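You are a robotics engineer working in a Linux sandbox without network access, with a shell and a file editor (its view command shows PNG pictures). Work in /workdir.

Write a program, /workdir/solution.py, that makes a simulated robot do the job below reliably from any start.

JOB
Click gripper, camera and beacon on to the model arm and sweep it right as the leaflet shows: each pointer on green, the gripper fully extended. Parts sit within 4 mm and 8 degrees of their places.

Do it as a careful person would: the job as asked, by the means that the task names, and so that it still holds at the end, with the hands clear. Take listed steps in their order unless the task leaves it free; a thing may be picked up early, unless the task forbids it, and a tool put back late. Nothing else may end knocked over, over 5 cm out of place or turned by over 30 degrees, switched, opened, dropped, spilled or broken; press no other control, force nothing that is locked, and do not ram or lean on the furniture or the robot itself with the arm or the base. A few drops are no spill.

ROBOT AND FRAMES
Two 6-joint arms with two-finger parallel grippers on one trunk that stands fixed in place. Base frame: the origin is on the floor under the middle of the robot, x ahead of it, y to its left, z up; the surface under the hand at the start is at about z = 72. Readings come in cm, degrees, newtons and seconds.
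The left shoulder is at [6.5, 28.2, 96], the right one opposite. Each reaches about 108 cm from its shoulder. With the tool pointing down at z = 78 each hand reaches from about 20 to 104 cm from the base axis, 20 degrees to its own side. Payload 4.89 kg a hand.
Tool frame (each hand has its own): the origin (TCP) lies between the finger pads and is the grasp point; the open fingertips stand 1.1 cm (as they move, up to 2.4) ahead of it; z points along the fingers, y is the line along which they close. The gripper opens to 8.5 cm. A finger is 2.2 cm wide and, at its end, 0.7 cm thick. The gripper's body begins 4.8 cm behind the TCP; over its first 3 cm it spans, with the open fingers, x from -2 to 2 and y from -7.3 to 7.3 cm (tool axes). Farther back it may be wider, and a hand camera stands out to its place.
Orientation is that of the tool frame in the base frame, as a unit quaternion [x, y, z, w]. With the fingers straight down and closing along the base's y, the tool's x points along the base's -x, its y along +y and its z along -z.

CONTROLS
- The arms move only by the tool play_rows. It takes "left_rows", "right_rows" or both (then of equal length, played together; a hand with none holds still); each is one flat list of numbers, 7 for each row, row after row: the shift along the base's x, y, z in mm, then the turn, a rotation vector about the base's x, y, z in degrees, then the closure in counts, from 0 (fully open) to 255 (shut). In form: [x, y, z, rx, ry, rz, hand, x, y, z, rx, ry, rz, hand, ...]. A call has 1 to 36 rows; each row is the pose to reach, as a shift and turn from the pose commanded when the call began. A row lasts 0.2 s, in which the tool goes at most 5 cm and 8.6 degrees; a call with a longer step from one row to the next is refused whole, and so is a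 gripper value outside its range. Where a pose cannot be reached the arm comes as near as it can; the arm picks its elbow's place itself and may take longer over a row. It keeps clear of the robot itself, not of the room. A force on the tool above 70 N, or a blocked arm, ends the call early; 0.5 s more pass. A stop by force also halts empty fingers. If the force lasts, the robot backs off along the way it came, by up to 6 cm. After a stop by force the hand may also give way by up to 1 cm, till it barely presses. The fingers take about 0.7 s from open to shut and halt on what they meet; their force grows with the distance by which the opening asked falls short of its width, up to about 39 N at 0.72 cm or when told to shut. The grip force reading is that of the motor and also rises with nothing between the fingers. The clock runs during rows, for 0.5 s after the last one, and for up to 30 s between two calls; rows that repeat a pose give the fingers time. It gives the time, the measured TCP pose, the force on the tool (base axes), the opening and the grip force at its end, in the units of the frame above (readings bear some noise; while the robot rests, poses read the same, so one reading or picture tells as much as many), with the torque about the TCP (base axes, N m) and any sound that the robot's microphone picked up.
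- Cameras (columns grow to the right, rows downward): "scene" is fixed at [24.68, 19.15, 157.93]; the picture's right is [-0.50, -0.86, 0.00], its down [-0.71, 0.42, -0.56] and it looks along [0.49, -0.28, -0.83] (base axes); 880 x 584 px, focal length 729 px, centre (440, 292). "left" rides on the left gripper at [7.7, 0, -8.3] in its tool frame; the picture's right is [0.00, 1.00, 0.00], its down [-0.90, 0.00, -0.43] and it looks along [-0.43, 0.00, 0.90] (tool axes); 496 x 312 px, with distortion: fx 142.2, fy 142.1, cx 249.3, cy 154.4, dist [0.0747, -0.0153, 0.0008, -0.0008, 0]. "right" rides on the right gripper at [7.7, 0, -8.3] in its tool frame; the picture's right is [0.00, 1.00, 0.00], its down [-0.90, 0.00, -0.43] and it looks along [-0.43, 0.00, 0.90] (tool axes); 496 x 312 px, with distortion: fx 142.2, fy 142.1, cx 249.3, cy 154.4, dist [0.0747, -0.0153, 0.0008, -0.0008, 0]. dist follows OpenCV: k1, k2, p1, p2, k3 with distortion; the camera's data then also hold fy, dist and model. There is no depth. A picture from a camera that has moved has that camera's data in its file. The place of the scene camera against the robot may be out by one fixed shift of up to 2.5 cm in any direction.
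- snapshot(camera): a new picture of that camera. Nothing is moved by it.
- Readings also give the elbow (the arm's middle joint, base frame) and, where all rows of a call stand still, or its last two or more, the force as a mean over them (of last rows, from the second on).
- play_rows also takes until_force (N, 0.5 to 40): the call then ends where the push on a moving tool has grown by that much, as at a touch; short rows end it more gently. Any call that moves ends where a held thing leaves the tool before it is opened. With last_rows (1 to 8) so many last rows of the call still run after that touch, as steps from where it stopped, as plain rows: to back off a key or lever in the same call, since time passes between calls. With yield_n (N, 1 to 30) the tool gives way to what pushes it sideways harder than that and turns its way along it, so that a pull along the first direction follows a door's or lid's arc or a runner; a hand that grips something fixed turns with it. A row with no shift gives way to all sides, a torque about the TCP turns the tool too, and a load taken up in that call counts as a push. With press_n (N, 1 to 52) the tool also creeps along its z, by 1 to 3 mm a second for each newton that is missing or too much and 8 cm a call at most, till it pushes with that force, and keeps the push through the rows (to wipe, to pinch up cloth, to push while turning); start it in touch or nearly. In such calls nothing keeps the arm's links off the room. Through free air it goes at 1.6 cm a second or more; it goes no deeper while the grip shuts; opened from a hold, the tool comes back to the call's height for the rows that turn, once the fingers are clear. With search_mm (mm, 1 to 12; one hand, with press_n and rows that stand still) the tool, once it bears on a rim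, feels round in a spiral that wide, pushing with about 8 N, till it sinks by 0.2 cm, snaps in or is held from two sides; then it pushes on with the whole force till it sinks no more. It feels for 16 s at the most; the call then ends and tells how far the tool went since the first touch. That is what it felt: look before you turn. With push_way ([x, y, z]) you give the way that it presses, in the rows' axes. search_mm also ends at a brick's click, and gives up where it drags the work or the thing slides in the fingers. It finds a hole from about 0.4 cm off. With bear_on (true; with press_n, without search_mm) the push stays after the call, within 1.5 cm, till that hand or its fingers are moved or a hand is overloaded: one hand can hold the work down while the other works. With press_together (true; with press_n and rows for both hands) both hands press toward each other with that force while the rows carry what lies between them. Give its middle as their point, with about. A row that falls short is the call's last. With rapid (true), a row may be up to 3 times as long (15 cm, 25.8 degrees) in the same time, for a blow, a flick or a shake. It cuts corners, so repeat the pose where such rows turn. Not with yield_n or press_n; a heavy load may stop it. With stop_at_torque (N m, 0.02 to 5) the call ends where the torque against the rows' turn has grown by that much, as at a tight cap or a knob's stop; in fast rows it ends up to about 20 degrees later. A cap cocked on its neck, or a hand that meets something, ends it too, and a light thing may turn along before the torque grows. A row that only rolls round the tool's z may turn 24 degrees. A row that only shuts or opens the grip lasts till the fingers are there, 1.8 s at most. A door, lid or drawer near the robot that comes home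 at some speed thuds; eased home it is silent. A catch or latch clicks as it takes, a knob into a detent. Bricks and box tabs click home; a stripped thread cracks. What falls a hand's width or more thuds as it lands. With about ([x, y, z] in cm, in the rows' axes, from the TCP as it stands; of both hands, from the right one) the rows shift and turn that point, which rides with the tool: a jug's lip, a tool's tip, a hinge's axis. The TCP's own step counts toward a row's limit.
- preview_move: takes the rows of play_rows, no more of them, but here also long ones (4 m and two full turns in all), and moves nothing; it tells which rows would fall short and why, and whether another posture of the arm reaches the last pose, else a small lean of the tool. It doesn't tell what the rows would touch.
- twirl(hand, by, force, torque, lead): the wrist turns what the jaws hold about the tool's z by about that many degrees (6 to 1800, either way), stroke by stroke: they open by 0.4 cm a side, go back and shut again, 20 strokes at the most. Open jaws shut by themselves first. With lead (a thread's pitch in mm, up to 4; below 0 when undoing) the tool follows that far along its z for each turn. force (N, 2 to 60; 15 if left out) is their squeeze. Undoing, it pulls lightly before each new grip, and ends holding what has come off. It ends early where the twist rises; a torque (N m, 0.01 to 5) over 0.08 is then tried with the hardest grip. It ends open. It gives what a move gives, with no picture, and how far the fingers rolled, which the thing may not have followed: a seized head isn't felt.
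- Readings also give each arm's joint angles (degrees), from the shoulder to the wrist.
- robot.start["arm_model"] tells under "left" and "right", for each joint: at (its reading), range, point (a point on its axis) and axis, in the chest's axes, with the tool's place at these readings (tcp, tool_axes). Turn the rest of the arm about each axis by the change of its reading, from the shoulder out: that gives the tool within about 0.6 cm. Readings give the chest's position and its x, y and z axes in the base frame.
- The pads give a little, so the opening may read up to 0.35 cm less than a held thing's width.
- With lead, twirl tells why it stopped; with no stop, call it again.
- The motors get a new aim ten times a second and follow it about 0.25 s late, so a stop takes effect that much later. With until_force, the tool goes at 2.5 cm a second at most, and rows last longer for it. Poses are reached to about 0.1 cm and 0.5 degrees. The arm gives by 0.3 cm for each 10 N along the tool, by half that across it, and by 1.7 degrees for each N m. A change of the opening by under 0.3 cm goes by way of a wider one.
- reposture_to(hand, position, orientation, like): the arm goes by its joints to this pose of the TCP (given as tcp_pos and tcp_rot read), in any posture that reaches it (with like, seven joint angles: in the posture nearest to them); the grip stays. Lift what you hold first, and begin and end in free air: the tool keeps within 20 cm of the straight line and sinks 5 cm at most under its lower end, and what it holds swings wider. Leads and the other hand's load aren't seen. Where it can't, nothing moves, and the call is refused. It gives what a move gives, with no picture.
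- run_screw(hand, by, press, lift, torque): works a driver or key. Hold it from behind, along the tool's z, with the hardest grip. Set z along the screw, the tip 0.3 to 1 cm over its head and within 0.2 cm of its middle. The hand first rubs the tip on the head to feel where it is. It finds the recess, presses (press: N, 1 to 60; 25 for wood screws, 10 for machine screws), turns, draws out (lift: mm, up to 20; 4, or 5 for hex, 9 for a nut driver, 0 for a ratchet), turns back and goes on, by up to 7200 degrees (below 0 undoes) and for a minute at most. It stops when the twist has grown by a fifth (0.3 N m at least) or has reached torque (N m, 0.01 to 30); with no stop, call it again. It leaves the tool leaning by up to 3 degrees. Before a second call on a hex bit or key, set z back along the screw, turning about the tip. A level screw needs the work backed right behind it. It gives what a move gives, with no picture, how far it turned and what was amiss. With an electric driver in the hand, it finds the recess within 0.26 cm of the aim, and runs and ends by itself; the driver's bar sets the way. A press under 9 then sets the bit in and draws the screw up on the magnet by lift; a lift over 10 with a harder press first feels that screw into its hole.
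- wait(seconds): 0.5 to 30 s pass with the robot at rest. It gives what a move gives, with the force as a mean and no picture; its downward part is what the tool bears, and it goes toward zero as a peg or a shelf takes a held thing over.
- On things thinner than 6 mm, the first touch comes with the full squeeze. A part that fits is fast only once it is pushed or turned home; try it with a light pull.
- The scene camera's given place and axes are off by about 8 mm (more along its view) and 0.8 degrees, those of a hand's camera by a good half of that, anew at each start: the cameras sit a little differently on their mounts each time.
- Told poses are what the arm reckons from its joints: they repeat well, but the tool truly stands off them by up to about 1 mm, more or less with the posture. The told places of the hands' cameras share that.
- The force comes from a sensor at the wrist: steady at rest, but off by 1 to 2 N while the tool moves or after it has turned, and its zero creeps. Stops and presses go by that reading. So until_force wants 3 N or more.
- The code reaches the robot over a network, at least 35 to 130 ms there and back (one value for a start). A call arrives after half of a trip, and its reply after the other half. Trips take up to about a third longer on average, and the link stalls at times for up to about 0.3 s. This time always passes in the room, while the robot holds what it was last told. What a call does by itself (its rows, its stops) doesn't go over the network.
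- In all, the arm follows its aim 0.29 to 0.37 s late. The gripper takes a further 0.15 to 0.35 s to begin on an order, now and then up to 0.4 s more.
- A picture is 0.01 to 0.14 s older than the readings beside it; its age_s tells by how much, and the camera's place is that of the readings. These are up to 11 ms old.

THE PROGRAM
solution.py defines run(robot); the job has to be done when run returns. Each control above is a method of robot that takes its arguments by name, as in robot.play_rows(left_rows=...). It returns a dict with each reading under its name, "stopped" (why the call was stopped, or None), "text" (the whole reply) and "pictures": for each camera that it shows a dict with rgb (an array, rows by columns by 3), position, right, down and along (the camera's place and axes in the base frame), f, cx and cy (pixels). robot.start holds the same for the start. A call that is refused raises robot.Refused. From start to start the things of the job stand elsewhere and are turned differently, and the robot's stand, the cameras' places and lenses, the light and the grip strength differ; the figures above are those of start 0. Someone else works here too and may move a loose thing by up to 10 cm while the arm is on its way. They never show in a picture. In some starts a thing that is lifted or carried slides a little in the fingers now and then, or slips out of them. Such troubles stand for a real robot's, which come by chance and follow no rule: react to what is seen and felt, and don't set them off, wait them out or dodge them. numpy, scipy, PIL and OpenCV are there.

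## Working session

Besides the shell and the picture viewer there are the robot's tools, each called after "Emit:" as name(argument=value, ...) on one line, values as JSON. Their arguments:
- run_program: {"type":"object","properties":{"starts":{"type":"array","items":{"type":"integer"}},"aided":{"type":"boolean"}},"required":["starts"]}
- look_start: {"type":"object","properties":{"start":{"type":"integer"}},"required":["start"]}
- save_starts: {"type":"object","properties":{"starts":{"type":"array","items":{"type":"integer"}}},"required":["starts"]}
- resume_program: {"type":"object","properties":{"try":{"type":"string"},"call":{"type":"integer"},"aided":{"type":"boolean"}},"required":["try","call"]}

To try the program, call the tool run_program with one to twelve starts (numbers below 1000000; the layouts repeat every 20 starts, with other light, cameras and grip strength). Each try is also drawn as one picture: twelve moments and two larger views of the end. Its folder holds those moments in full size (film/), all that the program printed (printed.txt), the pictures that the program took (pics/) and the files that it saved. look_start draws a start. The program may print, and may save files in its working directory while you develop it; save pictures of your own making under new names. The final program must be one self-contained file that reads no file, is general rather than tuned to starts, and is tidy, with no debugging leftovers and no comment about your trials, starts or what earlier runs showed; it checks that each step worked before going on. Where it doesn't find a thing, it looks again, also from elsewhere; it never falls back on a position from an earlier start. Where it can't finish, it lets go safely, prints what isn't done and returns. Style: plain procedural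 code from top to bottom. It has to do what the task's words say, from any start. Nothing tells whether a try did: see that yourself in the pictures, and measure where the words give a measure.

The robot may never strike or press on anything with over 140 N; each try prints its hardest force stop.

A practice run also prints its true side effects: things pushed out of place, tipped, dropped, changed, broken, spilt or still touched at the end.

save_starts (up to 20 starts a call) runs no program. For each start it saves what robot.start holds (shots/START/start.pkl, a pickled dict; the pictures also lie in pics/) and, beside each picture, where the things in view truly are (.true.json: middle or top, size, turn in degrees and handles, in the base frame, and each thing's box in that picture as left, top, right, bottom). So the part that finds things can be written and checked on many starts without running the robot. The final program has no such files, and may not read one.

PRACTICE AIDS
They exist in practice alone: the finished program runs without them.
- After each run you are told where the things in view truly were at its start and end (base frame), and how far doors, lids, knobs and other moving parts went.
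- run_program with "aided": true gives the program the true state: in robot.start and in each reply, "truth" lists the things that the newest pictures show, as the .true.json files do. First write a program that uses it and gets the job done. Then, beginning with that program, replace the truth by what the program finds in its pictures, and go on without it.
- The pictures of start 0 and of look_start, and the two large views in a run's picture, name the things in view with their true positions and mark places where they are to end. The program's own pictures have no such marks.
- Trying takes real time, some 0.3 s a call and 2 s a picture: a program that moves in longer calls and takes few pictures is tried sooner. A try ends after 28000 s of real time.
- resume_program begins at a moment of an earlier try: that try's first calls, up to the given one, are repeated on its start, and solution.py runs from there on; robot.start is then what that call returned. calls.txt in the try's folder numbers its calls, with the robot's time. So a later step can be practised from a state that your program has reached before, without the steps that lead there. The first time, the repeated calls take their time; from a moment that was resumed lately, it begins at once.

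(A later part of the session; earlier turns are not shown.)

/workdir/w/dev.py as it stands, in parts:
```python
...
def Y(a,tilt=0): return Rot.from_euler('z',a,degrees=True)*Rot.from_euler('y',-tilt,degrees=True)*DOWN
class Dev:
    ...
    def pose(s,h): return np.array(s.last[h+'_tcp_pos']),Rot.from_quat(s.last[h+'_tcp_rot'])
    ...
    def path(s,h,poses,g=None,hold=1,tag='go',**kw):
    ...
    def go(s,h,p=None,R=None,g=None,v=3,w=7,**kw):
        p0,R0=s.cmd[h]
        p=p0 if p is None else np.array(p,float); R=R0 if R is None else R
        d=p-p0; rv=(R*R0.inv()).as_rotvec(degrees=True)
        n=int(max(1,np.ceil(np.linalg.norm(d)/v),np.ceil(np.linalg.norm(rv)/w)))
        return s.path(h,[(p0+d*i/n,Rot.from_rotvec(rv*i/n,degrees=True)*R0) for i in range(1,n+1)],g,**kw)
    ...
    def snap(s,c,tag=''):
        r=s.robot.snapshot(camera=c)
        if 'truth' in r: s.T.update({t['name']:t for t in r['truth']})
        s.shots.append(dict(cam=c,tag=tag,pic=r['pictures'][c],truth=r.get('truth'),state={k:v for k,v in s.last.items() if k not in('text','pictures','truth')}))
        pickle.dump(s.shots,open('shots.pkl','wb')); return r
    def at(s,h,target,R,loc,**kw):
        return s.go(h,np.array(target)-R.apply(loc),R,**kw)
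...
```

View /workdir/w/leaf0.png

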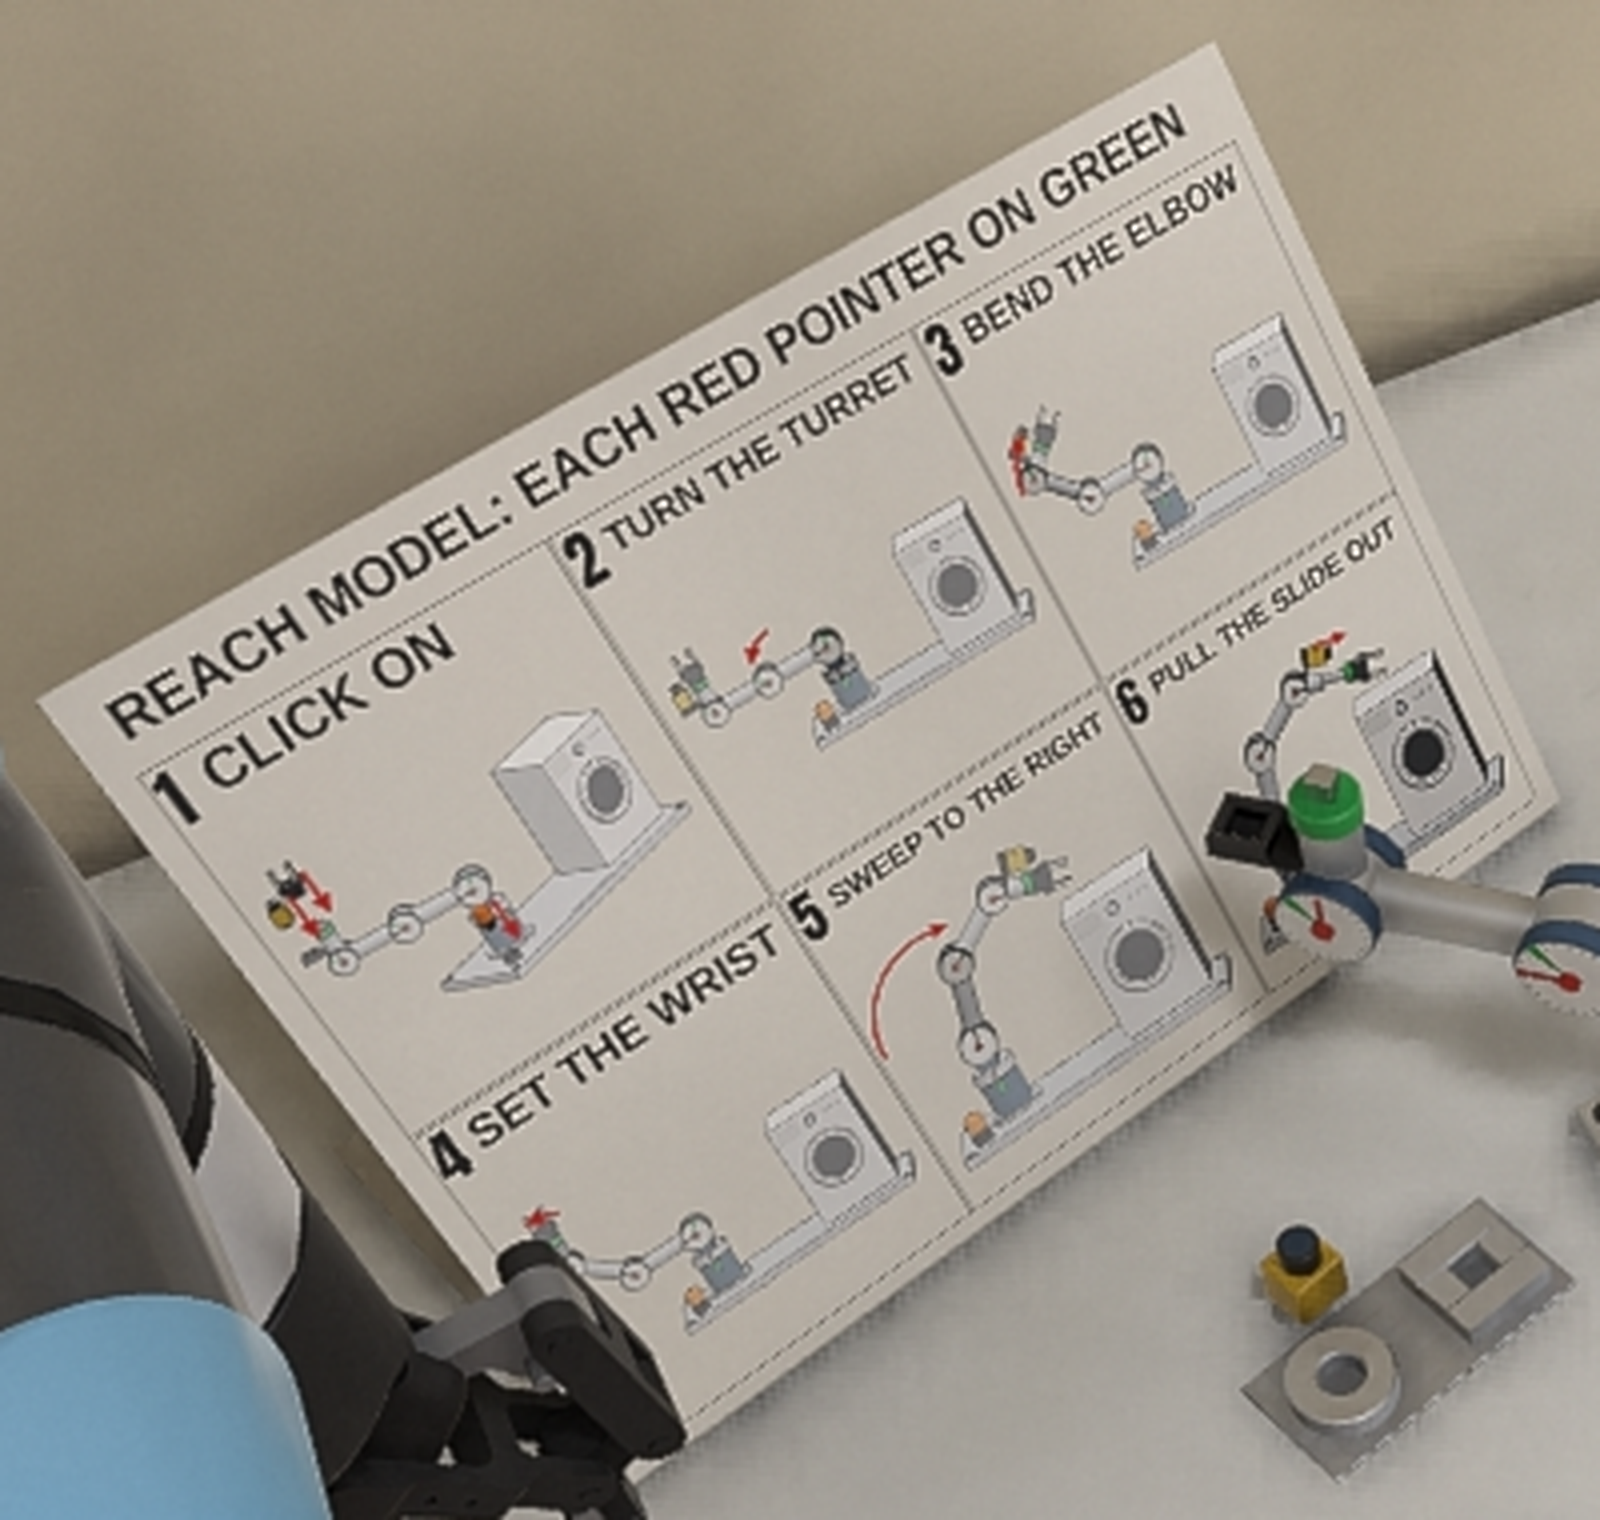

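```bash
cd /workdir; cat runs/006_start1/solution.py; cut -c1-150 runs/006_start1/calls.txt | head -80; cut -c1-200 runs/006_start1/printed.txt | head -70; cat w/truth.txt | head -22
```

```text
import sys; sys.path.insert(0,'/workdir/w')
from dev import *
def run(robot):
    d=Dev(robot); T=d.T; L='left'; R='right'
    P=np.array(T['turret']['pivot'][:2]+[0]); u=np.array([1,1,0])/2**.5; Z=np.array([0,0,1.])
    d.go(R,[45,-45,108],DOWN)
    def pick(n,hd,tilt,gz,depth):
        c=np.array(T[n]['centre']); c[2]=72+gz
        d.at(L,c+20*Z,Y(hd,tilt),[0,0,depth],g=100)
        d.at(L,c,Y(hd,tilt),[0,0,depth]); d.grip(L,255); d.snap(L,n+' shut')
        d.at(L,c+22*Z,Y(hd,tilt),[0,0,depth]); d.snap(L,n+' held'); d.tr(n)
    def place(n,foot,hd,tilt,gz,depth):
        c=foot+gz*Z; Rr=Y(hd,tilt)
        d.at(L,c+8*Z,Rr,[0,0,depth])
        d.at(L,c+1.8*Z,Rr,[0,0,depth]); d.snap(L,n+' hover'); d.tr(n)
        for dz in [1.2,.9,.7,.5,.4,.3,.2,.1,0,-.1,-.2,-.3,-.4,-.5,-.6,-.7]:
            r=d.at(L,c+dz*Z,Rr,[0,0,depth],tag=f'dz={dz}')
            if dz==1.2: F0=np.array(r['left_ft_force'])
            if 'lick' in r['text']: print(r['text'])
            d.tr(n,'wrist')
            if r['left_ft_force'][2]-F0[2]>16: break
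        d.snap(L,n+' in'); d.tr(n,'wrist','turret','forearm','upper arm')
        d.go(L,d.cmd[L][0]+.3*Z)
        d.grip(L,130); d.go(L,d.cmd[L][0]+10*Z); d.snap(L,n+' done'); d.tr(n,'wrist','turret','forearm','upper arm')
    pick('model gripper',27,20,1.6,1.4)
    place('model gripper',P+18*u+87.2*Z,-45,20,1.6,1.4)
    pick('model camera',-16+90,5,1.9,1.3)
    place('model camera',P+20.9*u+84.7*Z,45,5,1.9,1.3)
1 3.7 s play_rows
2 6.8 s play_rows
3 9.0 s play_rows
4 10.9 s play_rows
5 10.9 s snapshot
6 13.4 s play_rows
7 13.4 s snapshot
8 16.5 s play_rows
9 18.0 s play_rows
10 18.0 s snapshot
11 19.1 s play_rows
12 20.2 s play_rows
13 21.2 s play_rows
14 22.3 s play_rows
15 23.3 s play_rows
16 24.4 s play_rows
17 25.5 s play_rows
18 26.5 s play_rows
19 27.6 s play_rows
20 28.7 s play_rows
21 29.7 s play_rows
22 30.8 s play_rows
23 31.9 s play_rows
24 33.0 s play_rows
25 34.0 s play_rows
26 35.1 s play_rows
27 35.1 s snapshot
28 36.2 s play_rows
29 38.3 s play_rows
30 39.9 s play_rows
31 40.0 s snapshot
32 44.4 s play_rows
33 46.7 s play_rows
34 48.6 s play_rows
35 48.6 s snapshot
36 51.1 s play_rows
37 51.1 s snapshot
38 53.0 s play_rows
39 54.5 s play_rows
40 54.5 s snapshot
41 55.6 s play_rows
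42 56.6 s play_rows
43 57.7 s play_rows
44 58.8 s play_rows
45 59.8 s play_rows
46 60.9 s play_rows
47 62.0 s play_rows
48 63.0 s play_rows
49 64.1 s play_rows
50 65.3 s play_rows
51 66.4 s play_rows
52 67.4 s play_rows
53 68.5 s play_rows
54 69.6 s play_rows
55 70.6 s play_rows
56 71.7 s play_rows
57 71.7 s snapshot
58 72.8 s play_rows
59 75.3 s play_rows
60 76.9 s play_rows
61 77.0 s snapshot
go right t=3.7 p=[ 44.99 -45.   107.99] dp=[-0.01  0.   -0.01] dr=[ 0.1 -0.1  0. ] F=[0.8, 0.6, -0.4] M=[-0.08, 0.11, 0.01] op=8.51 gf=0.1 stop=None {}
go left t=6.8 p=[62.84 12.68 94.91] dp=[-0.03 -0.   -0.01] dr=[-0.1 -0.   0.1] F=[-2.1, -0.6, 0.7] M=[0.07, -0.25, -0.04] op=5.24 gf=0.0 stop=None {}
go left t=9.0 p=[62.84 12.68 74.87] dp=[-0.03 -0.   -0.05] dr=[ 0.  -0.   0.1] F=[-2.0, -1.0, 1.3] M=[0.09, -0.21, -0.02] op=5.24 gf=0.0 stop=None {}
grip left t=10.9 p=[62.84 12.68 74.9 ] dp=[-0.03 -0.   -0.02] dr=[-0.1 -0.   0.1] F=[-1.8, -1.3, 1.5] M=[0.16, -0.2, 0.0] op=3.0 gf=33.6 stop=None {}
go left t=13.4 p=[62.87 12.67 96.98] dp=[-0.   -0.01  0.06] dr=[-0.1 -0.   0.1] F=[-1.8, -1.3, 0.7] M=[0.12, -0.21, -0.02] op=3.0 gf=33.7 stop=None {}
   TRUE model gripper {'centre': [63.3, 12.8, 96.3], 'size': [2.2, 3.0, 4.4], 'yaw': 27.0, 'tilt': 0, 'foot_top_z': [94.1, 98.5]}
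go left t=16.5 p=[79.87 14.33 98.13] dp=[-0.02 -0.04  0.01] dr=[ 0.  -0.1  0.1] F=[-2.4, -0.3, 3.8] M=[0.18, -0.2, 0.08] op=3.0 gf=34.2 stop=None {}
go left t=18.0 p=[79.85 14.34 91.93] dp=[-0.04 -0.03  0.01] dr=[ 0.  -0.1  0.1] F=[-2.3, -0.3, 3.2] M=[0.15, -0.21, 0.07] op=3.0 gf=34.0 stop=None {}
   TRUE model gripper {'centre': [80.2, 13.9, 91.3], 'size': [2.2, 3.0, 4.4], 'yaw': -45.0, 'tilt': 1, 'foot_top_z': [89.1, 93.5]}
dz=1.2 left t=19.1 p=[79.84 14.33 91.32] dp=[-0.05 -0.04  0.  ] dr=[ 0.  -0.1  0.1] F=[-2.2, -0.8, 3.5] M=[0.23, -0.19, 0.1] op=3.0 gf=34.1 stop=None {}
   TRUE model gripper {'centre': [80.2, 13.9, 90.7], 'size': [2.2, 3.0, 4.4], 'yaw': -45.0, 'tilt': 1, 'foot_top_z': [88.4, 92.9]}
   TRUE wrist {'centre': [80.8, 14.6, 84.7], 'now': 90.0}
dz=0.9 left t=20.2 p=[79.85 14.32 90.99] dp=[-0.04 -0.05 -0.03] dr=[ 0.  -0.1  0.1] F=[-2.1, -1.4, 3.0] M=[0.31, -0.2, 0.13] op=3.0 gf=33.5 stop=None {}
   TRUE model gripper {'centre': [80.2, 13.9, 90.3], 'size': [2.2, 3.0, 4.4], 'yaw': -45.0, 'tilt': 1, 'foot_top_z': [88.1, 92.6]}
   TRUE wrist {'centre': [80.8, 14.6, 84.7], 'now': 90.0}
dz=0.7 left t=21.2 p=[79.84 14.34 90.8 ] dp=[-0.05 -0.03 -0.02] dr=[ 0.  -0.1  0.1] F=[-1.9, -0.6, 3.7] M=[0.22, -0.18, 0.1] op=3.0 gf=33.8 stop=None {}
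   TRUE model gripper {'centre': [80.2, 13.9, 90.1], 'size': [2.2, 3.0, 4.4], 'yaw': -45.0, 'tilt': 1, 'foot_top_z': [87.9, 92.4]}
   TRUE wrist {'centre': [80.8, 14.6, 84.7], 'now': 90.0}
dz=0.5 left t=22.3 p=[79.87 14.35 90.58] dp=[-0.02 -0.02 -0.04] dr=[ 0.  -0.1  0.1] F=[-2.3, 0.0, 4.0] M=[0.22, -0.23, 0.13] op=3.0 gf=33.6 stop=None {}
   TRUE model gripper {'centre': [80.2, 14.0, 89.9], 'size': [2.2, 3.0, 4.4], 'yaw': -45.0, 'tilt': 1, 'foot_top_z': [87.7, 92.1]}
   TRUE wrist {'centre': [80.8, 14.6, 84.7], 'now': 90.0}
dz=0.4 left t=23.3 p=[79.87 14.35 90.58] dp=[-0.02 -0.02  0.06] dr=[ 0.  -0.1  0.1] F=[-1.8, -0.5, 3.8] M=[0.23, -0.16, 0.1] op=3.0 gf=33.7 stop=None {}
   TRUE model gripper {'centre': [80.2, 14.0, 89.9], 'size': [2.2, 3.0, 4.4], 'yaw': -45.0, 'tilt': 1, 'foot_top_z': [87.7, 92.1]}
   TRUE wrist {'centre': [80.8, 14.6, 84.7], 'now': 90.0}
dz=0.3 left t=24.4 p=[79.87 14.35 90.47] dp=[-0.02 -0.02  0.05] dr=[ 0.  -0.1  0.1] F=[-1.7, 0.0, 3.2] M=[0.18, -0.14, 0.06] op=3.0 gf=34.0 stop=None {}
   TRUE model gripper {'centre': [80.2, 14.0, 89.8], 'size': [2.2, 3.0, 4.4], 'yaw': -45.0, 'tilt': 1, 'foot_top_z': [87.6, 92.0]}
   TRUE wrist {'centre': [80.8, 14.6, 84.7], 'now': 90.0}
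dz=0.2 left t=25.5 p=[79.87 14.34 90.35] dp=[-0.02 -0.03  0.03] dr=[ 0.  -0.1  0.1] F=[-1.6, -0.1, 2.8] M=[0.16, -0.13, 0.07] op=3.0 gf=33.9 stop=None {}
   TRUE model gripper {'centre': [80.2, 14.0, 89.7], 'size': [2.2, 3.0, 4.4], 'yaw': -45.0, 'tilt': 1, 'foot_top_z': [87.5, 91.9]}
   TRUE wrist {'centre': [80.8, 14.6, 84.7], 'now': 90.0}
dz=0.1 left t=26.5 p=[79.86 14.37 90.27] dp=[-0.03  0.    0.05] dr=[ 0.  -0.1  0.1] F=[-1.7, -0.2, 3.8] M=[0.16, -0.18, 0.07] op=3.0 gf=34.1 stop=None {}
   TRUE model gripper {'centre': [80.2, 14.0, 89.6], 'size': [2.2, 3.0, 4.4], 'yaw': -45.0, 'tilt': 1, 'foot_top_z': [87.4, 91.8]}
   TRUE wrist {'centre': [80.8, 14.6, 84.7], 'now': 90.0}
dz=0 left t=27.6 p=[79.86 14.37 90.25] dp=[-0.03  0.    0.13] dr=[-0.1 -0.1  0.1] F=[-1.5, -0.7, 5.7] M=[0.22, -0.16, 0.09] op=3.0 gf=33.8 stop=None {}
   TRUE model gripper {'centre': [80.2, 14.0, 89.6], 'size': [2.2, 3.0, 4.4], 'yaw': -45.0, 'tilt': 1, 'foot_top_z': [87.4, 91.8]}
   TRUE wrist {'centre': [80.8, 14.6, 84.7], 'now': 90.0}
dz=-0.1 left t=28.7 p=[79.85 14.41 90.17] dp=[-0.04  0.04  0.15] dr=[-0.3  0.2  0. ] F=[-1.3, 0.1, 6.7] M=[0.16, -0.01, 0.09] op=3.0 gf=33.9 stop=None {'heard': 'snap'}
   TRUE model gripper {'centre': [80.2, 14.0, 89.5], 'size': [2.2, 3.0, 4.4], 'yaw': -45.0, 'tilt': 0, 'foot_top_z': [87.3, 91.7]}
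   TRUE wrist {'centre': [80.8, 14.6, 84.7], 'now': 90.0}
dz=-0.2 left t=29.7 p=[79.87 14.4  90.16] dp=[-0.02  0.03  0.24] dr=[-0.2  0.3 -0.1] F=[-1.1, 1.4, 7.6] M=[0.11, 0.04, -0.02] op=3.0 gf=33.7 stop=None {}
   TRUE model gripper {'centre': [80.2, 14.0, 89.5], 'size': [2.2, 3.0, 4.4], 'yaw': -45.0, 'tilt': 0, 'foot_top_z': [87.3, 91.7]}
   TRUE wrist {'centre': [80.8, 14.6, 84.7], 'now': 90.0}
dz=-0.3 left t=30.8 p=[79.85 14.43 90.15] dp=[-0.04  0.06  0.33] dr=[-0.4  0.2  0. ] F=[-0.8, -0.4, 9.6] M=[0.16, 0.11, -0.03] op=3.0 gf=33.4 stop=None {}
   TRUE model gripper {'centre': [80.2, 14.0, 89.5], 'size': [2.2, 3.0, 4.4], 'yaw': -45.0, 'tilt': 0, 'foot_top_z': [87.3, 91.7]}
   TRUE wrist {'centre': [80.8, 14.6, 84.7], 'now': 90.0}
dz=-0.4 left t=31.9 p=[79.87 14.41 90.15] dp=[-0.02  0.04  0.43] dr=[-0.3  0.2 -0.1] F=[-2.0, 1.1, 11.3] M=[0.11, 0.06, -0.03] op=3.0 gf=33.7 stop=None {}
   TRUE model gripper {'centre': [80.2, 14.0, 89.5], 'size': [2.2, 3.0, 4.4], 'yaw': -45.0, 'tilt': 0, 'foot_top_z': [87.3, 91.7]}
   TRUE wrist {'centre': [80.8, 14.6, 84.7], 'now': 90.0}
dz=-0.5 left t=33.0 p=[79.87 14.41 90.15] dp=[-0.02  0.04  0.53] dr=[-0.3  0.2 -0.1] F=[-3.1, 1.6, 13.6] M=[0.18, 0.08, 0.02] op=3.0 gf=33.3 stop=None {}
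   TRUE model gripper {'centre': [80.2, 14.0, 89.5], 'size': [2.2, 3.0, 4.4], 'yaw': -45.0, 'tilt': 0, 'foot_top_z': [87.3, 91.7]}
   TRUE wrist {'centre': [80.8, 14.6, 84.7], 'now': 90.0}
dz=-0.6 left t=34.0 p=[79.87 14.41 90.14] dp=[-0.02  0.04  0.62] dr=[-0.3  0.2  0. ] F=[-3.2, 1.5, 15.4] M=[0.2, 0.13, 0.06] op=3.0 gf=33.8 stop=None {}
   TRUE model gripper {'centre': [80.2, 14.0, 89.5], 'size': [2.2, 3.0, 4.4], 'yaw': -45.0, 'tilt': 0, 'foot_top_z': [87.3, 91.7]}
   TRUE wrist {'centre': [80.8, 14.6, 84.7], 'now': 90.0}
dz=-0.7 left t=35.1 p=[79.86 14.41 90.14] dp=[-0.03  0.04  0.72] dr=[-0.2 -0.1  0.1] F=[-4.0, 2.5, 17.5] M=[0.13, 0.07, 0.05] op=3.0 gf=33.9 stop=None {}
   TRUE model gripper {'centre': [80.2, 14.0, 89.5], 'size': [2.2, 3.0, 4.4], 'yaw': -45.0, 'tilt': 0, 'foot_top_z': [87.3, 91.7]}
   TRUE wrist {'centre': [80.8, 14.6, 84.7], 'now': 90.0}
   TRUE model gripper {'centre': [80.2, 14.0, 89.5], 'size': [2.2, 3.0, 4.4], 'yaw': -45.0, 'tilt': 0, 'foot_top_z': [87.3, 91.7]}
   TRUE wrist {'centre': [80.8, 14.6, 84.7], 'now': 90.0}
   TRUE turret {'centre': [67.5, 1.3, 81.0], 'now': -45.0}
   TRUE forearm {'centre': [79.0, 12.8, 82.5], 'now': -0.0}
   TRUE upper arm {'centre': [72.8, 6.6, 82.5], 'now': -90.0}
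go left t=36.2 p=[79.86 14.41 90.14] dp=[-0.03  0.04  0.42] dr=[-0.3  0.  -0.2] F=[-3.5, 2.4, 11.8] M=[0.14, -0.06, 0.01] op=3.0 gf=33.8 stop=None {}
grip left t=38.3 p=[79.86 14.42 90.14] dp=[-0.03  0.05  0.42] dr=[-0.3  0.1 -0. ] F=[-2.6, -0.8, 3.6] M=[0.25, -0.25, 0.13] op=4.16 gf=0.0 stop=None {}
SHORT
go left t=39.9 p=[79.91 14.31 99.7 ] dp=[ 0.05 -0.11 -0.44] dr=[ 0.  -0.  -0.1] F=[-1.6, -0.4, 3.9] M=[0.19, -0.1, 0.06] op=4.16 gf=0.1 stop=None {}
SHORT
   TRUE model gripper {'centre': [80.2, 14.0, 89.5], 'size': [2.2, 3.0, 4.4], 'yaw': -45.0, 'tilt': 0, 'foot_top_z': [87.3, 91.7]}
   TRUE wrist {'centre': [80.8, 14.6, 84.7], 'now': 90.0}
   TRUE turret {'centre': [67.5, 1.3, 81.0], 'now': -45.0}
0 L [64.18, 30.78, 98.16] R [59.45, -20.5, 102.14] cam [ 24.68  19.15 157.93] 729.4 [-0.01, 0.02, 96.01]
     beacon {'centre': [61.7, 14.3, 73.9], 'size': [2.3, 2.3, 3.8], 'yaw': -30.0, 'tilt': 0, 'foot_top_z': [72.0, 75.8]}
     model gripper {'centre': [62.5, 3.1, 74.2], 'size': [2.2, 3.0, 4.4], 'yaw': -49.0, 'tilt': 0, 'foot_top_z': [72.0, 76.4]}
     model camera {'centre': [77.6, 5.2, 73.9], 'size': [2.2, 2.0, 3.8], 'yaw': 107.0, 'tilt': 0, 'foot_top_z': [72.0, 75.8]}
     turret {'centre': [72.5, -13.7, 81.0], 'axis': [0.0, 0.0, 1.0], 'pivot': [72.5, -13.7, 78.0], 'now': -45.0, 'shut_open': [-45.0, 0.0]}
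     upper arm {'centre': [77.8, -8.4, 82.5], 'axis': [0.71, -0.71, 0.0], 'pivot': [72.5, -13.7, 82.5], 'now': -90.0, 'shut_open': [-90.0, 45.0]}
     slide {'centre': [85.2, -1.0, 86.9], 'axis': [0.0, 0.0, 1.0], 'now': -0.0, 'shut_open': [0.0, 3.0]}
     forearm {'centre': [84.0, -2.2, 82.5], 'axis': [0.71, -0.71, 0.0], 'pivot': [79.2, -7.0, 82.5], 'now': -0.0, 'shut_open': [0.0, 110.0]}
     wrist {'centre': [85.8, -0.4, 84.7], 'axis': [0.71, -0.71, 0.0], 'pivot': [85.2, -1.0, 82.5], 'now': 90.0, 'shut_open': [-30.0, 90.0]}
     parts block {'centre': [74.6, 2.9, 72.6], 'size': [11.0, 5.0, 1.2], 'yaw': -75.0, 'tilt': 0, 'foot_top_z': [72.0, 73.2]}
     arm leaflet {'centre': [96.9, 9.8, 85.3], 'size': [42.0, 19.3, 26.5], 'yaw': -75.0, 'tilt': 0, 'foot_top_z': [72.0, 98.5]}
1 L [51.34, 39.71, 102.84] R [67.85, -13.11, 98.54] cam [ 56.21  59.73 158.17] 757.0 [-0.0, -0.01, 96.01]
     beacon {'centre': [76.1, 21.6, 73.9], 'size': [2.3, 2.3, 3.8], 'yaw': 85.0, 'tilt': 0, 'foot_top_z': [72.0, 75.8]}
     model gripper {'centre': [63.3, 12.9, 74.2], 'size': [2.2, 3.0, 4.4], 'yaw': 27.0, 'tilt': 0, 'foot_top_z': [72.0, 76.4]}
     model camera {'centre': [71.2, 26.0, 73.9], 'size': [2.2, 2.0, 3.8], 'yaw': -16.0, 'tilt': 0, 'foot_top_z': [72.0, 75.8]}
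     turret {'centre': [67.5, 1.3, 81.0], 'axis': [0.0, 0.0, 1.0], 'pivot': [67.5, 1.3, 78.0], 'now': -45.0, 'shut_open': [-45.0, 0.0]}
     upper arm {'centre': [72.8, 6.6, 82.5], 'axis': [0.71, -0.71, 0.0], 'pivot': [67.5, 1.3, 82.5], 'now': -90.0, 'shut_open': [-90.0, 45.0]}
     slide {'centre': [80.2, 14.0, 86.9], 'axis': [0.0, 0.0, 1.0], 'now': -0.0, 'shut_open': [0.0, 3.0]}
     forearm {'centre': [79.0, 12.8, 82.5], 'axis': [0.71, -0.71, 0.0], 'pivot': [74.2, 8.0, 82.5], 'now': -0.0, 'shut_open': [0.0, 110.0]}
     wrist {'centre': [80.8, 14.6, 84.7], 'axis': [0.71, -0.71, 0.0], 'pivot': [80.2, 14.0, 82.5], 'now': 90.0, 'shut_open': [-30.0, 90.0]}
     parts block {'centre': [63.5, 27.3, 72.6], 'size': [11.0, 5.0, 1.2], 'yaw': -90.0, 'tilt': 0, 'foot_top_z': [72.0, 73.2]}
2 L [58.64, 33.96, 108.5] R [68.11, -19.95, 101.28] cam [ -9.28 112.14 173.95] 802.3 [0.0, -0.01, 96.01]
```

```bash
cd /workdir; cat > solution.py <<'E'
import sys; sys.path.insert(0,'/workdir/w')
from dev import *
def run(robot):
    d=Dev(robot) if 'left_opening' in robot.start else None
    if d is None:
        robot.start.update(robot.wait(seconds=.5)); d=Dev(robot)
    T=d.T; L='left'; d.g[L]=255
    P=np.array([67.5,1.3,0]); u=np.array([1,1,0])/2**.5; Z=np.array([0,0,1.]); n=np.array([-1,1,0])/2**.5
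    Rr=Y(-45,20); c=P+18*u+88.8*Z+np.array([-.02,.04,0])
    def J(): print('      J',[T[n]['now'] for n in('turret','upper arm','forearm','wrist','slide')],T['model gripper']['centre'],T['model gripper']['foot_top_z'],T['model gripper']['tilt'])
    for off in [.4,.3,.25,.2,.15,.1,.05,0]:
        d.at(L,c+off*u+1.5*Z,Rr,[0,0,1.4],tag=f'hover {off}')
        r=d.at(L,c+off*u-.3*Z,Rr,[0,0,1.4],v=.15,until_force=5,tag=f'poke {off}'); d.snap(L); J()
        if r.get('heard') or T['model gripper']['foot_top_z'][0]<87.55: break
        d.at(L,c+off*u+1.5*Z,Rr,[0,0,1.4],tag='up')
    for k in range(3):
        d.go(L,d.cmd[L][0]-.15*Z,tag='push'); J()
    p=d.pose(L)[0]
    for s in [0,.1,.2,.3,.5,1,1.5,2,2.5,2.9,3.1,3.3,3.5,3.7,3.9,4.2,4.5,4.8]:
        d.go(L,p+s*Z,tag=f'pull {s}'); J()
E
```

```text
(no output)
```

Emit:
resume_program(try="006_start1", call=9, aided=true)

```text
start 1: the program ran to its end; ended at 76 s after 52 calls; force stops 0; side effects: ra gripper is still touched; picture: runs/008_start1/film.png
truly, at the start (base frame, cm): beacon middle [76.1, 21.6, 73.9], turned 85.0 degrees; model gripper middle [63.3, 12.9, 74.2], turned 27.0 degrees; model camera middle [71.2, 26.0, 73.9], turned -16.0 degrees; turret middle [67.5, 1.3, 81.0], turned to -45.0 degrees (shut -45.0, open 0.0); upper arm middle [72.8, 6.6, 82.5], turned to -90.0 degrees (shut -90.0, open 45.0); slide middle [80.2, 14.0, 86.9], slid to -0.0 (shut 0.0, open 3.0); forearm middle [79.0, 12.8, 82.5], turned to -0.0 degrees (shut 0.0, open 110.0); wrist middle [80.8, 14.6, 84.7], turned to 90.0 degrees (shut -30.0, open 90.0); parts block middle [63.5, 27.3, 72.6], turned -90.0 degrees
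truly, at the end (base frame, cm): beacon middle [76.1, 21.6, 73.9], turned 85.0 degrees; model gripper middle [80.2, 14.1, 94.3], turned -45.0 degrees; model camera middle [71.2, 26.0, 73.9], turned -16.0 degrees; slide middle [80.2, 14.1, 86.9], slid to 0.0 (shut 0.0, open 3.0); wrist middle [80.7, 14.6, 84.7], turned to 90.0 degrees (shut -30.0, open 90.0); forearm middle [79.0, 12.9, 82.5], turned to 0.0 degrees (shut 0.0, open 110.0); upper arm middle [72.8, 6.6, 82.5], turned to -90.0 degrees (shut -90.0, open 45.0); arm leaflet middle [96.2, 21.8, 85.3], turned -104.0 degrees; turret middle [67.5, 1.3, 81.0], turned to -44.8 degrees (shut -45.0, open 0.0); parts block middle [63.5, 27.3, 72.6], turned -90.0 degrees
truly, parts that move: turret turns from -45 (shut) to 0 (open) degrees: -45 at the start, -45 to -44.8 on the way, -44.8 at the end; upper arm turns from -90 (shut) to 45 (open) degrees: -90 at the start, -90 to -90 on the way, -90 at the end; slide slides from 0 (shut) to 30 (open) mm: -0 at the start, -0 to -0 on the way, 0 at the end; forearm turns from 0 (shut) to 110 (open) degrees: -0 at the start, -0 to -0 on the way, 0 at the end; wrist turns from -30 (shut) to 90 (open) degrees: 90 at the start, 89.7 to 90 on the way, 90 at the end
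 left t=64.8 p=[79.86 14.44 92.19] dp=[0.01 0.   0.04] dr=[ 0.2 -0.1 -0.1] F=[-0.1, 0.2, -0.1] M=[-0.02, -0.02, 0.01] op=3.0 gf=33.1 stop=None {}
      J [-44.8, -90.0, 0.0, 90.0, 0.0] [80.2, 14.1, 91.5] [89.3, 93.7] 0
pull 2.5 left t=65.9 p=[79.83 14.45 92.69] dp=[-0.02  0.01  0.04] dr=[ 0.2 -0.1 -0.1] F=[0.1, 0.2, -0.4] M=[-0.06, -0.01, -0.02] op=3.0 gf=33.5 stop=None {}
      J [-44.8, -90.0, 0.0, 90.0, 0.0] [80.2, 14.1, 92.0] [89.8, 94.2] 0
pull 2.9 left t=67.0 p=[79.83 14.46 93.07] dp=[-0.02  0.02  0.02] dr=[ 0.2 -0.1 -0.1] F=[0.0, 0.4, 0.3] M=[-0.05, 0.01, -0.01] op=3.0 gf=33.9 stop=None {}
      J [-44.8, -90.0, 0.0, 90.0, 0.0] [80.2, 14.1, 92.4] [90.2, 94.6] 0
pull 3.1 left t=68.0 p=[79.83 14.46 93.27] dp=[-0.02  0.02  0.02] dr=[ 0.2 -0.1 -0.1] F=[0.2, 0.2, -0.3] M=[-0.05, 0.01, -0.01] op=3.0 gf=33.9 stop=None {}
      J [-44.8, -90.0, 0.0, 90.0, 0.0] [80.2, 14.1, 92.6] [90.4, 94.8] 0
pull 3.3 left t=69.1 p=[79.85 14.46 93.47] dp=[0.   0.02 0.02] dr=[ 0.2 -0.1 -0.1] F=[-0.4, -0.3, -0.7] M=[0.01, -0.08, 0.02] op=3.0 gf=33.2 stop=None {}
      J [-44.8, -90.0, 0.0, 90.0, 0.0] [80.2, 14.1, 92.8] [90.6, 95.0] 0
pull 3.5 left t=70.2 p=[79.84 14.44 93.65] dp=[-0.01  0.    0.  ] dr=[ 0.2 -0.1 -0.1] F=[0.3, 0.3, 0.4] M=[-0.01, 0.03, -0.02] op=3.0 gf=33.5 stop=None {}
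      J [-44.8, -90.0, 0.0, 90.0, 0.0] [80.2, 14.1, 93.0] [90.8, 95.2] 0
pull 3.7 left t=71.2 p=[79.84 14.44 93.87] dp=[-0.01  0.    0.02] dr=[ 0.2 -0.1 -0.1] F=[0.0, 0.1, 0.3] M=[0.02, -0.01, -0.01] op=3.0 gf=33.6 stop=None {}
      J [-44.8, -90.0, 0.0, 90.0, 0.0] [80.2, 14.1, 93.2] [91.0, 95.4] 0
pull 3.9 left t=72.3 p=[79.86 14.47 94.06] dp=[0.01 0.03 0.01] dr=[ 0.2 -0.1 -0.1] F=[0.0, 0.8, -0.1] M=[-0.09, -0.03, -0.03] op=3.0 gf=33.4 stop=None {}
      J [-44.8, -90.0, 0.0, 90.0, 0.0] [80.2, 14.1, 93.4] [91.2, 95.6] 0
pull 4.2 left t=73.4 p=[79.87 14.46 94.37] dp=[0.02 0.02 0.02] dr=[ 0.2 -0.1 -0.1] F=[0.1, 0.8, -0.3] M=[-0.1, -0.03, -0.03] op=3.0 gf=34.0 stop=None {}
      J [-44.8, -90.0, 0.0, 90.0, 0.0] [80.2, 14.1, 93.7] [91.5, 95.9] 0
pull 4.5 left t=74.4 p=[79.83 14.46 94.65] dp=[-0.02  0.02  0.  ] dr=[ 0.2 -0.1 -0.1] F=[-0.1, 0.8, -0.1] M=[-0.11, -0.05, -0.02] op=3.0 gf=34.0 stop=None {}
      J [-44.8, -90.0, 0.0, 90.0, 0.0] [80.2, 14.1, 94.0] [91.8, 96.2] 0
pull 4.8 left t=75.5 p=[79.86 14.46 94.96] dp=[0.01 0.02 0.01] dr=[ 0.2 -0.1 -0.1] F=[-0.4, 0.7, -0.5] M=[-0.1, -0.09, -0.02] op=3.0 gf=33.3 stop=None {}
      J [-44.8, -90.0, 0.0, 90.0, 0.0] [80.2, 14.1, 94.3] [92.1, 96.5] 0
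```

```bash
cd /workdir; cut -c1-330 runs/008_start1/printed.txt | head -62
```

```text
hover 0.4 left t=19.0 p=[80.16 14.75 91.62] dp=[0.01 0.06 0.  ] dr=[-0.1 -0.   0.1] F=[-2.6, -1.0, 3.4] M=[0.24, -0.26, 0.11] op=3.0 gf=33.7 stop=None {}
poke 0.4 left t=21.1 p=[80.17 14.74 91.05] dp=[0.02 0.05 1.23] dr=[-0.1 -0.   0.1] F=[0.5, 0.0, 1.5] M=[-0.01, 0.08, -0.01] op=3.0 gf=34.5 stop=stopped in row 8 (left hand): the force on the tool changed by as much as was asked; the commanded pose now lies on the row's line, as far along as the tool got {'stopped in row 8 (left 
      J [-45.0, -90.0, -0.0, 90.0, -0.0] [80.5, 14.4, 90.4] [88.2, 92.6] 1
up left t=22.3 p=[80.18 14.63 91.58] dp=[ 0.03 -0.06 -0.04] dr=[-0.1 -0.   0.1] F=[0.7, 0.1, -0.2] M=[0.0, 0.07, -0.02] op=3.0 gf=33.4 stop=None {}
hover 0.3 left t=23.3 p=[80.1  14.61 91.55] dp=[ 0.02 -0.01 -0.07] dr=[-0.1 -0.   0.1] F=[1.0, 0.7, -0.2] M=[-0.08, 0.12, -0.05] op=3.0 gf=33.7 stop=None {}
poke 0.3 left t=25.4 p=[80.04 14.58 90.99] dp=[-0.04 -0.04  1.17] dr=[ 0.  -0.1  0. ] F=[-0.6, 0.3, 0.6] M=[-0.11, 0.0, 0.0] op=3.0 gf=33.6 stop=stopped in row 8 (left hand): the force on the tool changed by as much as was asked; the commanded pose now lies on the row's line, as far along as the tool got {'stopped in row 8 (left
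      J [-45.0, -90.0, -0.0, 90.0, -0.0] [80.4, 14.2, 90.3] [88.1, 92.5] 1
up left t=26.5 p=[80.17 14.6  91.59] dp=[ 0.09 -0.02 -0.03] dr=[ 0.  -0.1  0. ] F=[0.0, -0.1, -0.5] M=[0.01, -0.03, -0.01] op=3.0 gf=34.0 stop=None {}
hover 0.25 left t=27.6 p=[80.17 14.6  91.58] dp=[ 0.12  0.02 -0.04] dr=[ 0.  -0.1  0. ] F=[-0.4, -0.2, -0.6] M=[0.02, -0.09, 0.01] op=3.0 gf=33.4 stop=None {}
poke 0.25 left t=29.8 p=[80.08 14.53 90.96] dp=[ 0.03 -0.05  1.14] dr=[ 0.  -0.1  0. ] F=[-1.0, -0.3, 1.1] M=[-0.08, 0.0, 0.03] op=3.0 gf=33.4 stop=stopped in row 8 (left hand): the force on the tool changed by as much as was asked; the commanded pose now lies on the row's line, as far along as the tool got {'stopped in row 8 (l
      J [-45.0, -90.0, -0.0, 89.9, -0.0] [80.4, 14.1, 90.3] [88.1, 92.5] 1
up left t=30.9 p=[80.04 14.63 91.65] dp=[-0.01  0.05  0.03] dr=[ 0.  -0.1  0. ] F=[-0.6, 0.6, 0.0] M=[-0.08, -0.05, 0.01] op=3.0 gf=33.3 stop=None {}
hover 0.2 left t=31.9 p=[80.04 14.63 91.64] dp=[0.03 0.08 0.02] dr=[ 0.  -0.1  0. ] F=[-0.4, 0.4, -0.1] M=[-0.04, -0.04, 0.02] op=3.0 gf=33.5 stop=None {}
poke 0.2 left t=34.0 p=[80.04 14.61 90.98] dp=[0.03 0.06 1.16] dr=[ 0.  -0.1  0. ] F=[-0.8, -0.4, 1.0] M=[-0.05, 0.0, 0.02] op=3.0 gf=33.8 stop=stopped in row 8 (left hand): the force on the tool changed by as much as was asked; the commanded pose now lies on the row's line, as far along as the tool got {'stopped in row 8 (left 
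      J [-45.0, -90.0, -0.0, 89.9, -0.0] [80.4, 14.2, 90.3] [88.1, 92.5] 1
up left t=35.1 p=[79.99 14.52 91.65] dp=[-0.02 -0.03  0.03] dr=[ 0.  -0.1  0. ] F=[-0.4, 0.1, 0.4] M=[-0.02, -0.02, 0.01] op=3.0 gf=33.8 stop=None {}
hover 0.15 left t=36.2 p=[79.99 14.52 91.65] dp=[0.01 0.01 0.03] dr=[ 0.  -0.1  0. ] F=[-0.6, 0.0, 0.3] M=[0.0, -0.05, 0.02] op=3.0 gf=34.0 stop=None {}
poke 0.15 left t=38.5 p=[79.93 14.47 90.83] dp=[-0.05 -0.04  1.01] dr=[ 0.  -0.1  0. ] F=[-0.7, -0.9, 1.1] M=[0.01, 0.04, 0.0] op=3.0 gf=33.8 stop=stopped in row 9 (left hand): the force on the tool changed by as much as was asked; the commanded pose now lies on the row's line, as far along as the tool got {'stopped in row 9 (le
      J [-45.0, -90.0, -0.0, 89.8, -0.0] [80.3, 14.1, 90.2] [87.9, 92.4] 1
up left t=39.6 p=[80.05 14.52 91.61] dp=[ 0.07  0.01 -0.01] dr=[-0.2  0.4  0.1] F=[0.1, -1.0, 0.2] M=[0.15, 0.02, 0.02] op=3.0 gf=33.9 stop=None {}
hover 0.1 left t=40.7 p=[80.04 14.51 91.59] dp=[ 0.1   0.03 -0.03] dr=[-0.2  0.4  0.1] F=[0.4, -0.3, 0.2] M=[0.04, 0.05, -0.02] op=3.0 gf=33.5 stop=None {}
poke 0.1 left t=43.1 p=[79.94 14.45 90.8 ] dp=[-0.   -0.03  0.98] dr=[-0.1  0.5  0. ] F=[-0.9, -0.2, -0.2] M=[-0.05, -0.02, 0.01] op=3.0 gf=33.5 stop=stopped in row 9 (left hand): the force on the tool changed by as much as was asked; the commanded pose now lies on the row's line, as far along as the tool got {'stopped in row 9 
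      J [-45.0, -90.0, -0.0, 89.7, 0.0] [80.3, 14.1, 90.1] [87.9, 92.3] 0
up left t=44.2 p=[79.98 14.48 91.64] dp=[0.04 0.   0.02] dr=[ 0.1  0.  -0. ] F=[-0.5, 0.4, 0.0] M=[-0.04, -0.07, 0.01] op=3.0 gf=34.4 stop=None {}
hover 0.05 left t=45.3 p=[79.98 14.49 91.62] dp=[0.08 0.05 0.  ] dr=[ 0.1  0.  -0. ] F=[-0.1, 0.3, -0.1] M=[-0.04, -0.01, 0.01] op=3.0 gf=33.4 stop=None {}
poke 0.05 left t=47.6 p=[79.95 14.45 90.77] dp=[0.05 0.01 0.95] dr=[ 0.1  0.  -0. ] F=[-1.5, -0.4, 0.4] M=[-0.03, -0.05, 0.01] op=3.0 gf=33.3 stop=stopped in row 9 (left hand): the force on the tool changed by as much as was asked; the commanded pose now lies on the row's line, as far along as the tool got {'stopped in row 9 (le
      J [-45.0, -90.0, -0.0, 89.7, 0.0] [80.3, 14.1, 90.1] [87.9, 92.3] 0
up left t=48.7 p=[79.88 14.44 91.7 ] dp=[-0.02 -0.    0.08] dr=[ 0.1  0.  -0. ] F=[0.5, 0.0, -0.8] M=[0.0, 0.06, -0.01] op=3.0 gf=33.3 stop=None {}
hover 0 left t=49.8 p=[79.89 14.46 91.66] dp=[0.02 0.05 0.04] dr=[ 0.1  0.  -0. ] F=[0.1, 0.4, -0.4] M=[-0.06, 0.02, -0.02] op=3.0 gf=34.1 stop=None {}
poke 0 left t=52.9 p=[79.85 14.45 90.16] dp=[-0.02  0.04  0.34] dr=[-0.3  0.2  0. ] F=[0.2, 0.0, 1.6] M=[-0.07, 0.15, 0.12] op=3.0 gf=33.5 stop=stopped in row 13 (left hand): the force on the tool changed by as much as was asked; the commanded pose now lies on the row's line, as far along as the tool got {'heard': 'snap', 'stopp
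      J [-44.8, -90.0, 0.0, 90.0, -0.0] [80.2, 14.1, 89.5] [87.3, 91.7] 0
push left t=54.1 p=[79.85 14.45 90.16] dp=[0.   0.   0.15] dr=[0. 0. 0.] F=[-0.1, 0.2, 2.9] M=[-0.11, 0.07, 0.09] op=3.0 gf=34.2 stop=None {}
      J [-44.8, -90.0, -0.0, 90.0, -0.0] [80.2, 14.1, 89.5] [87.3, 91.7] 0
push left t=55.1 p=[79.85 14.45 90.15] dp=[0.   0.   0.29] dr=[0. 0. 0.] F=[0.1, -0.4, 5.0] M=[-0.03, 0.15, 0.1] op=3.0 gf=34.0 stop=None {}
      J [-44.8, -90.0, -0.0, 90.0, -0.0] [80.2, 14.1, 89.5] [87.3, 91.7] 0
push left t=56.2 p=[79.85 14.44 90.15] dp=[ 0.   -0.01  0.44] dr=[0. 0. 0.] F=[-0.9, -0.2, 8.8] M=[-0.03, 0.17, 0.01] op=3.0 gf=33.7 stop=None {}
      J [-44.9, -90.0, -0.0, 90.0, -0.0] [80.2, 14.1, 89.5] [87.3, 91.7] 0
pull 0 left t=57.2 p=[79.85 14.45 90.16] dp=[0.   0.01 0.01] dr=[ 0.  -0.  -0.1] F=[-0.7, 0.0, 1.2] M=[-0.03, 0.02, 0.0] op=3.0 gf=33.9 stop=None {}
      J [-44.8, -90.0, 0.0, 90.0, -0.0] [80.2, 14.1, 89.5] [87.3, 91.7] 0
pull 0.1 left t=58.3 p=[79.85 14.45 90.34] dp=[0.   0.01 0.09] dr=[ 0.2 -0.1 -0.1] F=[-0.1, 0.4, -0.3] M=[-0.07, -0.03, 0.0] op=3.0 gf=34.0 stop=None {'heard': 'pop'}
      J [-44.8, -90.0, 0.0, 90.0, 0.0] [80.2, 14.1, 89.7] [87.5, 91.9] 0
pull 0.2 left t=59.4 p=[79.84 14.45 90.39] dp=[-0.01  0.01  0.04] dr=[ 0.2 -0.1 -0.1] F=[-0.5, -0.1, -0.7] M=[-0.01, -0.1, 0.02] op=3.0 gf=33.8 stop=None {}
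      J [-44.8, -90.0, 0.0, 90.0, 0.0] [80.2, 14.1, 89.7] [87.5, 91.9] 0
pull 0.3 left t=60.6 p=[79.83 14.43 90.49] dp=[-0.02 -0.01  0.04] dr=[ 0.2 -0.1 -0.1] F=[0.1, 0.1, 0.1] M=[-0.02, 0.02, 0.01] op=3.0 gf=34.1 stop=None {}
      J [-44.8, -90.0, 0.0, 90.0, 0.0] [80.2, 14.1, 89.8] [87.6, 92.0] 0
pull 0.5 left t=61.7 p=[79.82 14.45 90.69] dp=[-0.03  0.01  0.04] dr=[ 0.2 -0.1 -0.1] F=[0.5, -0.2, -0.1] M=[0.01, 0.06, -0.02] op=3.0 gf=33.7 stop=None {}
      J [-44.8, -90.0, 0.0, 90.0, 0.0] [80.2, 14.1, 90.0] [87.8, 92.2] 0
pull 1 left t=62.7 p=[79.86 14.44 91.19] dp=[0.01 0.   0.04] dr=[ 0.2 -0.1 -0.1] F=[0.0, -0.3, 0.1] M=[0.05, -0.01, 0.0] op=3.0 gf=33.8 stop=None {}
      J [-44.8, -90.0, 0.0, 90.0, 0.0] [80.2, 14.1, 90.5] [88.3, 92.7] 0
pull 1.5 left t=63.8 p=[79.83 14.44 91.68] dp=[-0.02  0.    0.03] dr=[ 0.2 -0.1 -0.1] F=[-0.3, 0.0, 0.2] M=[0.0, -0.05, -0.01] op=3.0 gf=34.1 stop=None {}
      J [-44.8, -90.0, 0.0, 90.0, 0.0] [80.2, 14.1, 91.0] [88.8, 93.2] 0
pull 2 left t=64.8 p=[79.86 14.44 92.19] dp=[0.01 0.   0.04] dr=[ 0.2 -0.1 -0.1] F=[-0.1, 0.2, -0.1] M=[-0.02, -0.02, 0.01] op=3.0 gf=33.1 stop=None {}
      J [-44.8, -90.0, 0.0, 90.0, 0.0] [80.2, 14.1, 91.5] [89.3, 93.7] 0
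pull 2.5 left t=65.9 p=[79.83 14.45 92.69] dp=[-0.02  0.01  0.04] dr=[ 0.2 -0.1 -0.1] F=[0.1, 0.2, -0.4] M=[-0.06, -0.01, -0.02] op=3.0 gf=33.5 stop=None {}
      J [-44.8, -90.0, 0.0, 90.0, 0.0] [80.2, 14.1, 92.0] [89.8, 94.2] 0
pull 2.9 left t=67.0 p=[79.83 14.46 93.07] dp=[-0.02  0.02  0.02] dr=[ 0.2 -0.1 -0.1] F=[0.0, 0.4, 0.3] M=[-0.05, 0.01, -0.01] op=3.0 gf=33.9 stop=None {}
      J [-44.8, -90.0, 0.0, 90.0, 0.0] [80.2, 14.1, 92.4] [90.2, 94.6] 0
pull 3.1 left t=68.0 p=[79.83 14.46 93.27] dp=[-0.02  0.02  0.02] dr=[ 0.2 -0.1 -0.1] F=[0.2, 0.2, -0.3] M=[-0.05, 0.01, -0.01] op=3.0 gf=33.9 stop=None {}
      J [-44.8, -90.0, 0.0, 90.0, 0.0] [80.2, 14.1, 92.6] [90.4, 94.8] 0
pull 3.3 left t=69.1 p=[79.85 14.46 93.47] dp=[0.   0.02 0.02] dr=[ 0.2 -0.1 -0.1] F=[-0.4, -0.3, -0.7] M=[0.01, -0.08, 0.02] op=3.0 gf=33.2 stop=None {}
      J [-44.8, -90.0, 0.0, 90.0, 0.0] [80.2, 14.1, 92.8] [90.6, 95.0] 0
pull 3.5 left t=70.2 p=[79.84 14.44 93.65] dp=[-0.01  0.    0.  ] dr=[ 0.2 -0.1 -0.1] F=[0.3, 0.3, 0.4] M=[-0.01, 0.03, -0.02] op=3.0 gf=33.5 stop=None {}
```

```bash
cd /workdir; cat > solution.py <<'E'
import sys; sys.path.insert(0,'/workdir/w')
from dev import *
def run(robot):
    d=Dev(robot); d.show=lambda *a:None
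    T=d.T; L='left'; d.g[L]=255
    P=np.array([67.5,1.3,0]); Z=np.array([0,0,1.])
    Rr=Y(-45,20); d.snap(L)
    def J(tag,r): print(tag,[T[n]['now'] for n in('turret','wrist')],T['model gripper']['centre'],T['model gripper']['foot_top_z'][0],T['model gripper']['tilt'],r.get('heard'),r['left_ft_force'],r['left_tcp_pos'],r['t'],(r['stopped'] or '')[:150],[ (k,v) for k,v in r.items() if 'search' in k or 'touch' in k or 'press' in k])
    for meth in ['push','search','yield']:
      for ou,on in [(.15,0),(-.15,0),(0,.15),(0,-.15),(.25,.1),(-.1,-.25)]:
        a=np.radians(90+T['turret']['now']); u=np.array([np.cos(a),np.sin(a),0]); n=np.cross(Z,u)
        c=P+(18+5.6*np.radians(90-T['wrist']['now']))*u+88.8*Z+np.array([-.03,.02,0])+ou*u+on*n
        d.at(L,c+2.5*Z,Rr,[0,0,1.4]); d.at(L,c+1.3*Z,Rr,[0,0,1.4])
        if meth=='push': r=d.at(L,c-.7*Z,Rr,[0,0,1.4],v=.15,until_force=14)
        else:
            r=d.at(L,c-.3*Z,Rr,[0,0,1.4],v=.15,until_force=3); J('   touch',r)
            if not r.get('heard'):
                if meth=='search': r=d.path(L,[tuple(d.cmd[L])]*4,press_n=10,search_mm=4,push_way=[0,0,-1])
                else: r=d.path(L,[tuple(d.cmd[L])]*15,press_n=10,yield_n=2,push_way=[0,0,-1])
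        J(f'{meth} {ou} {on}',r)
        d.go(L,d.pose(L)[0]+2*Z)
E
```

```text
(no output)
```

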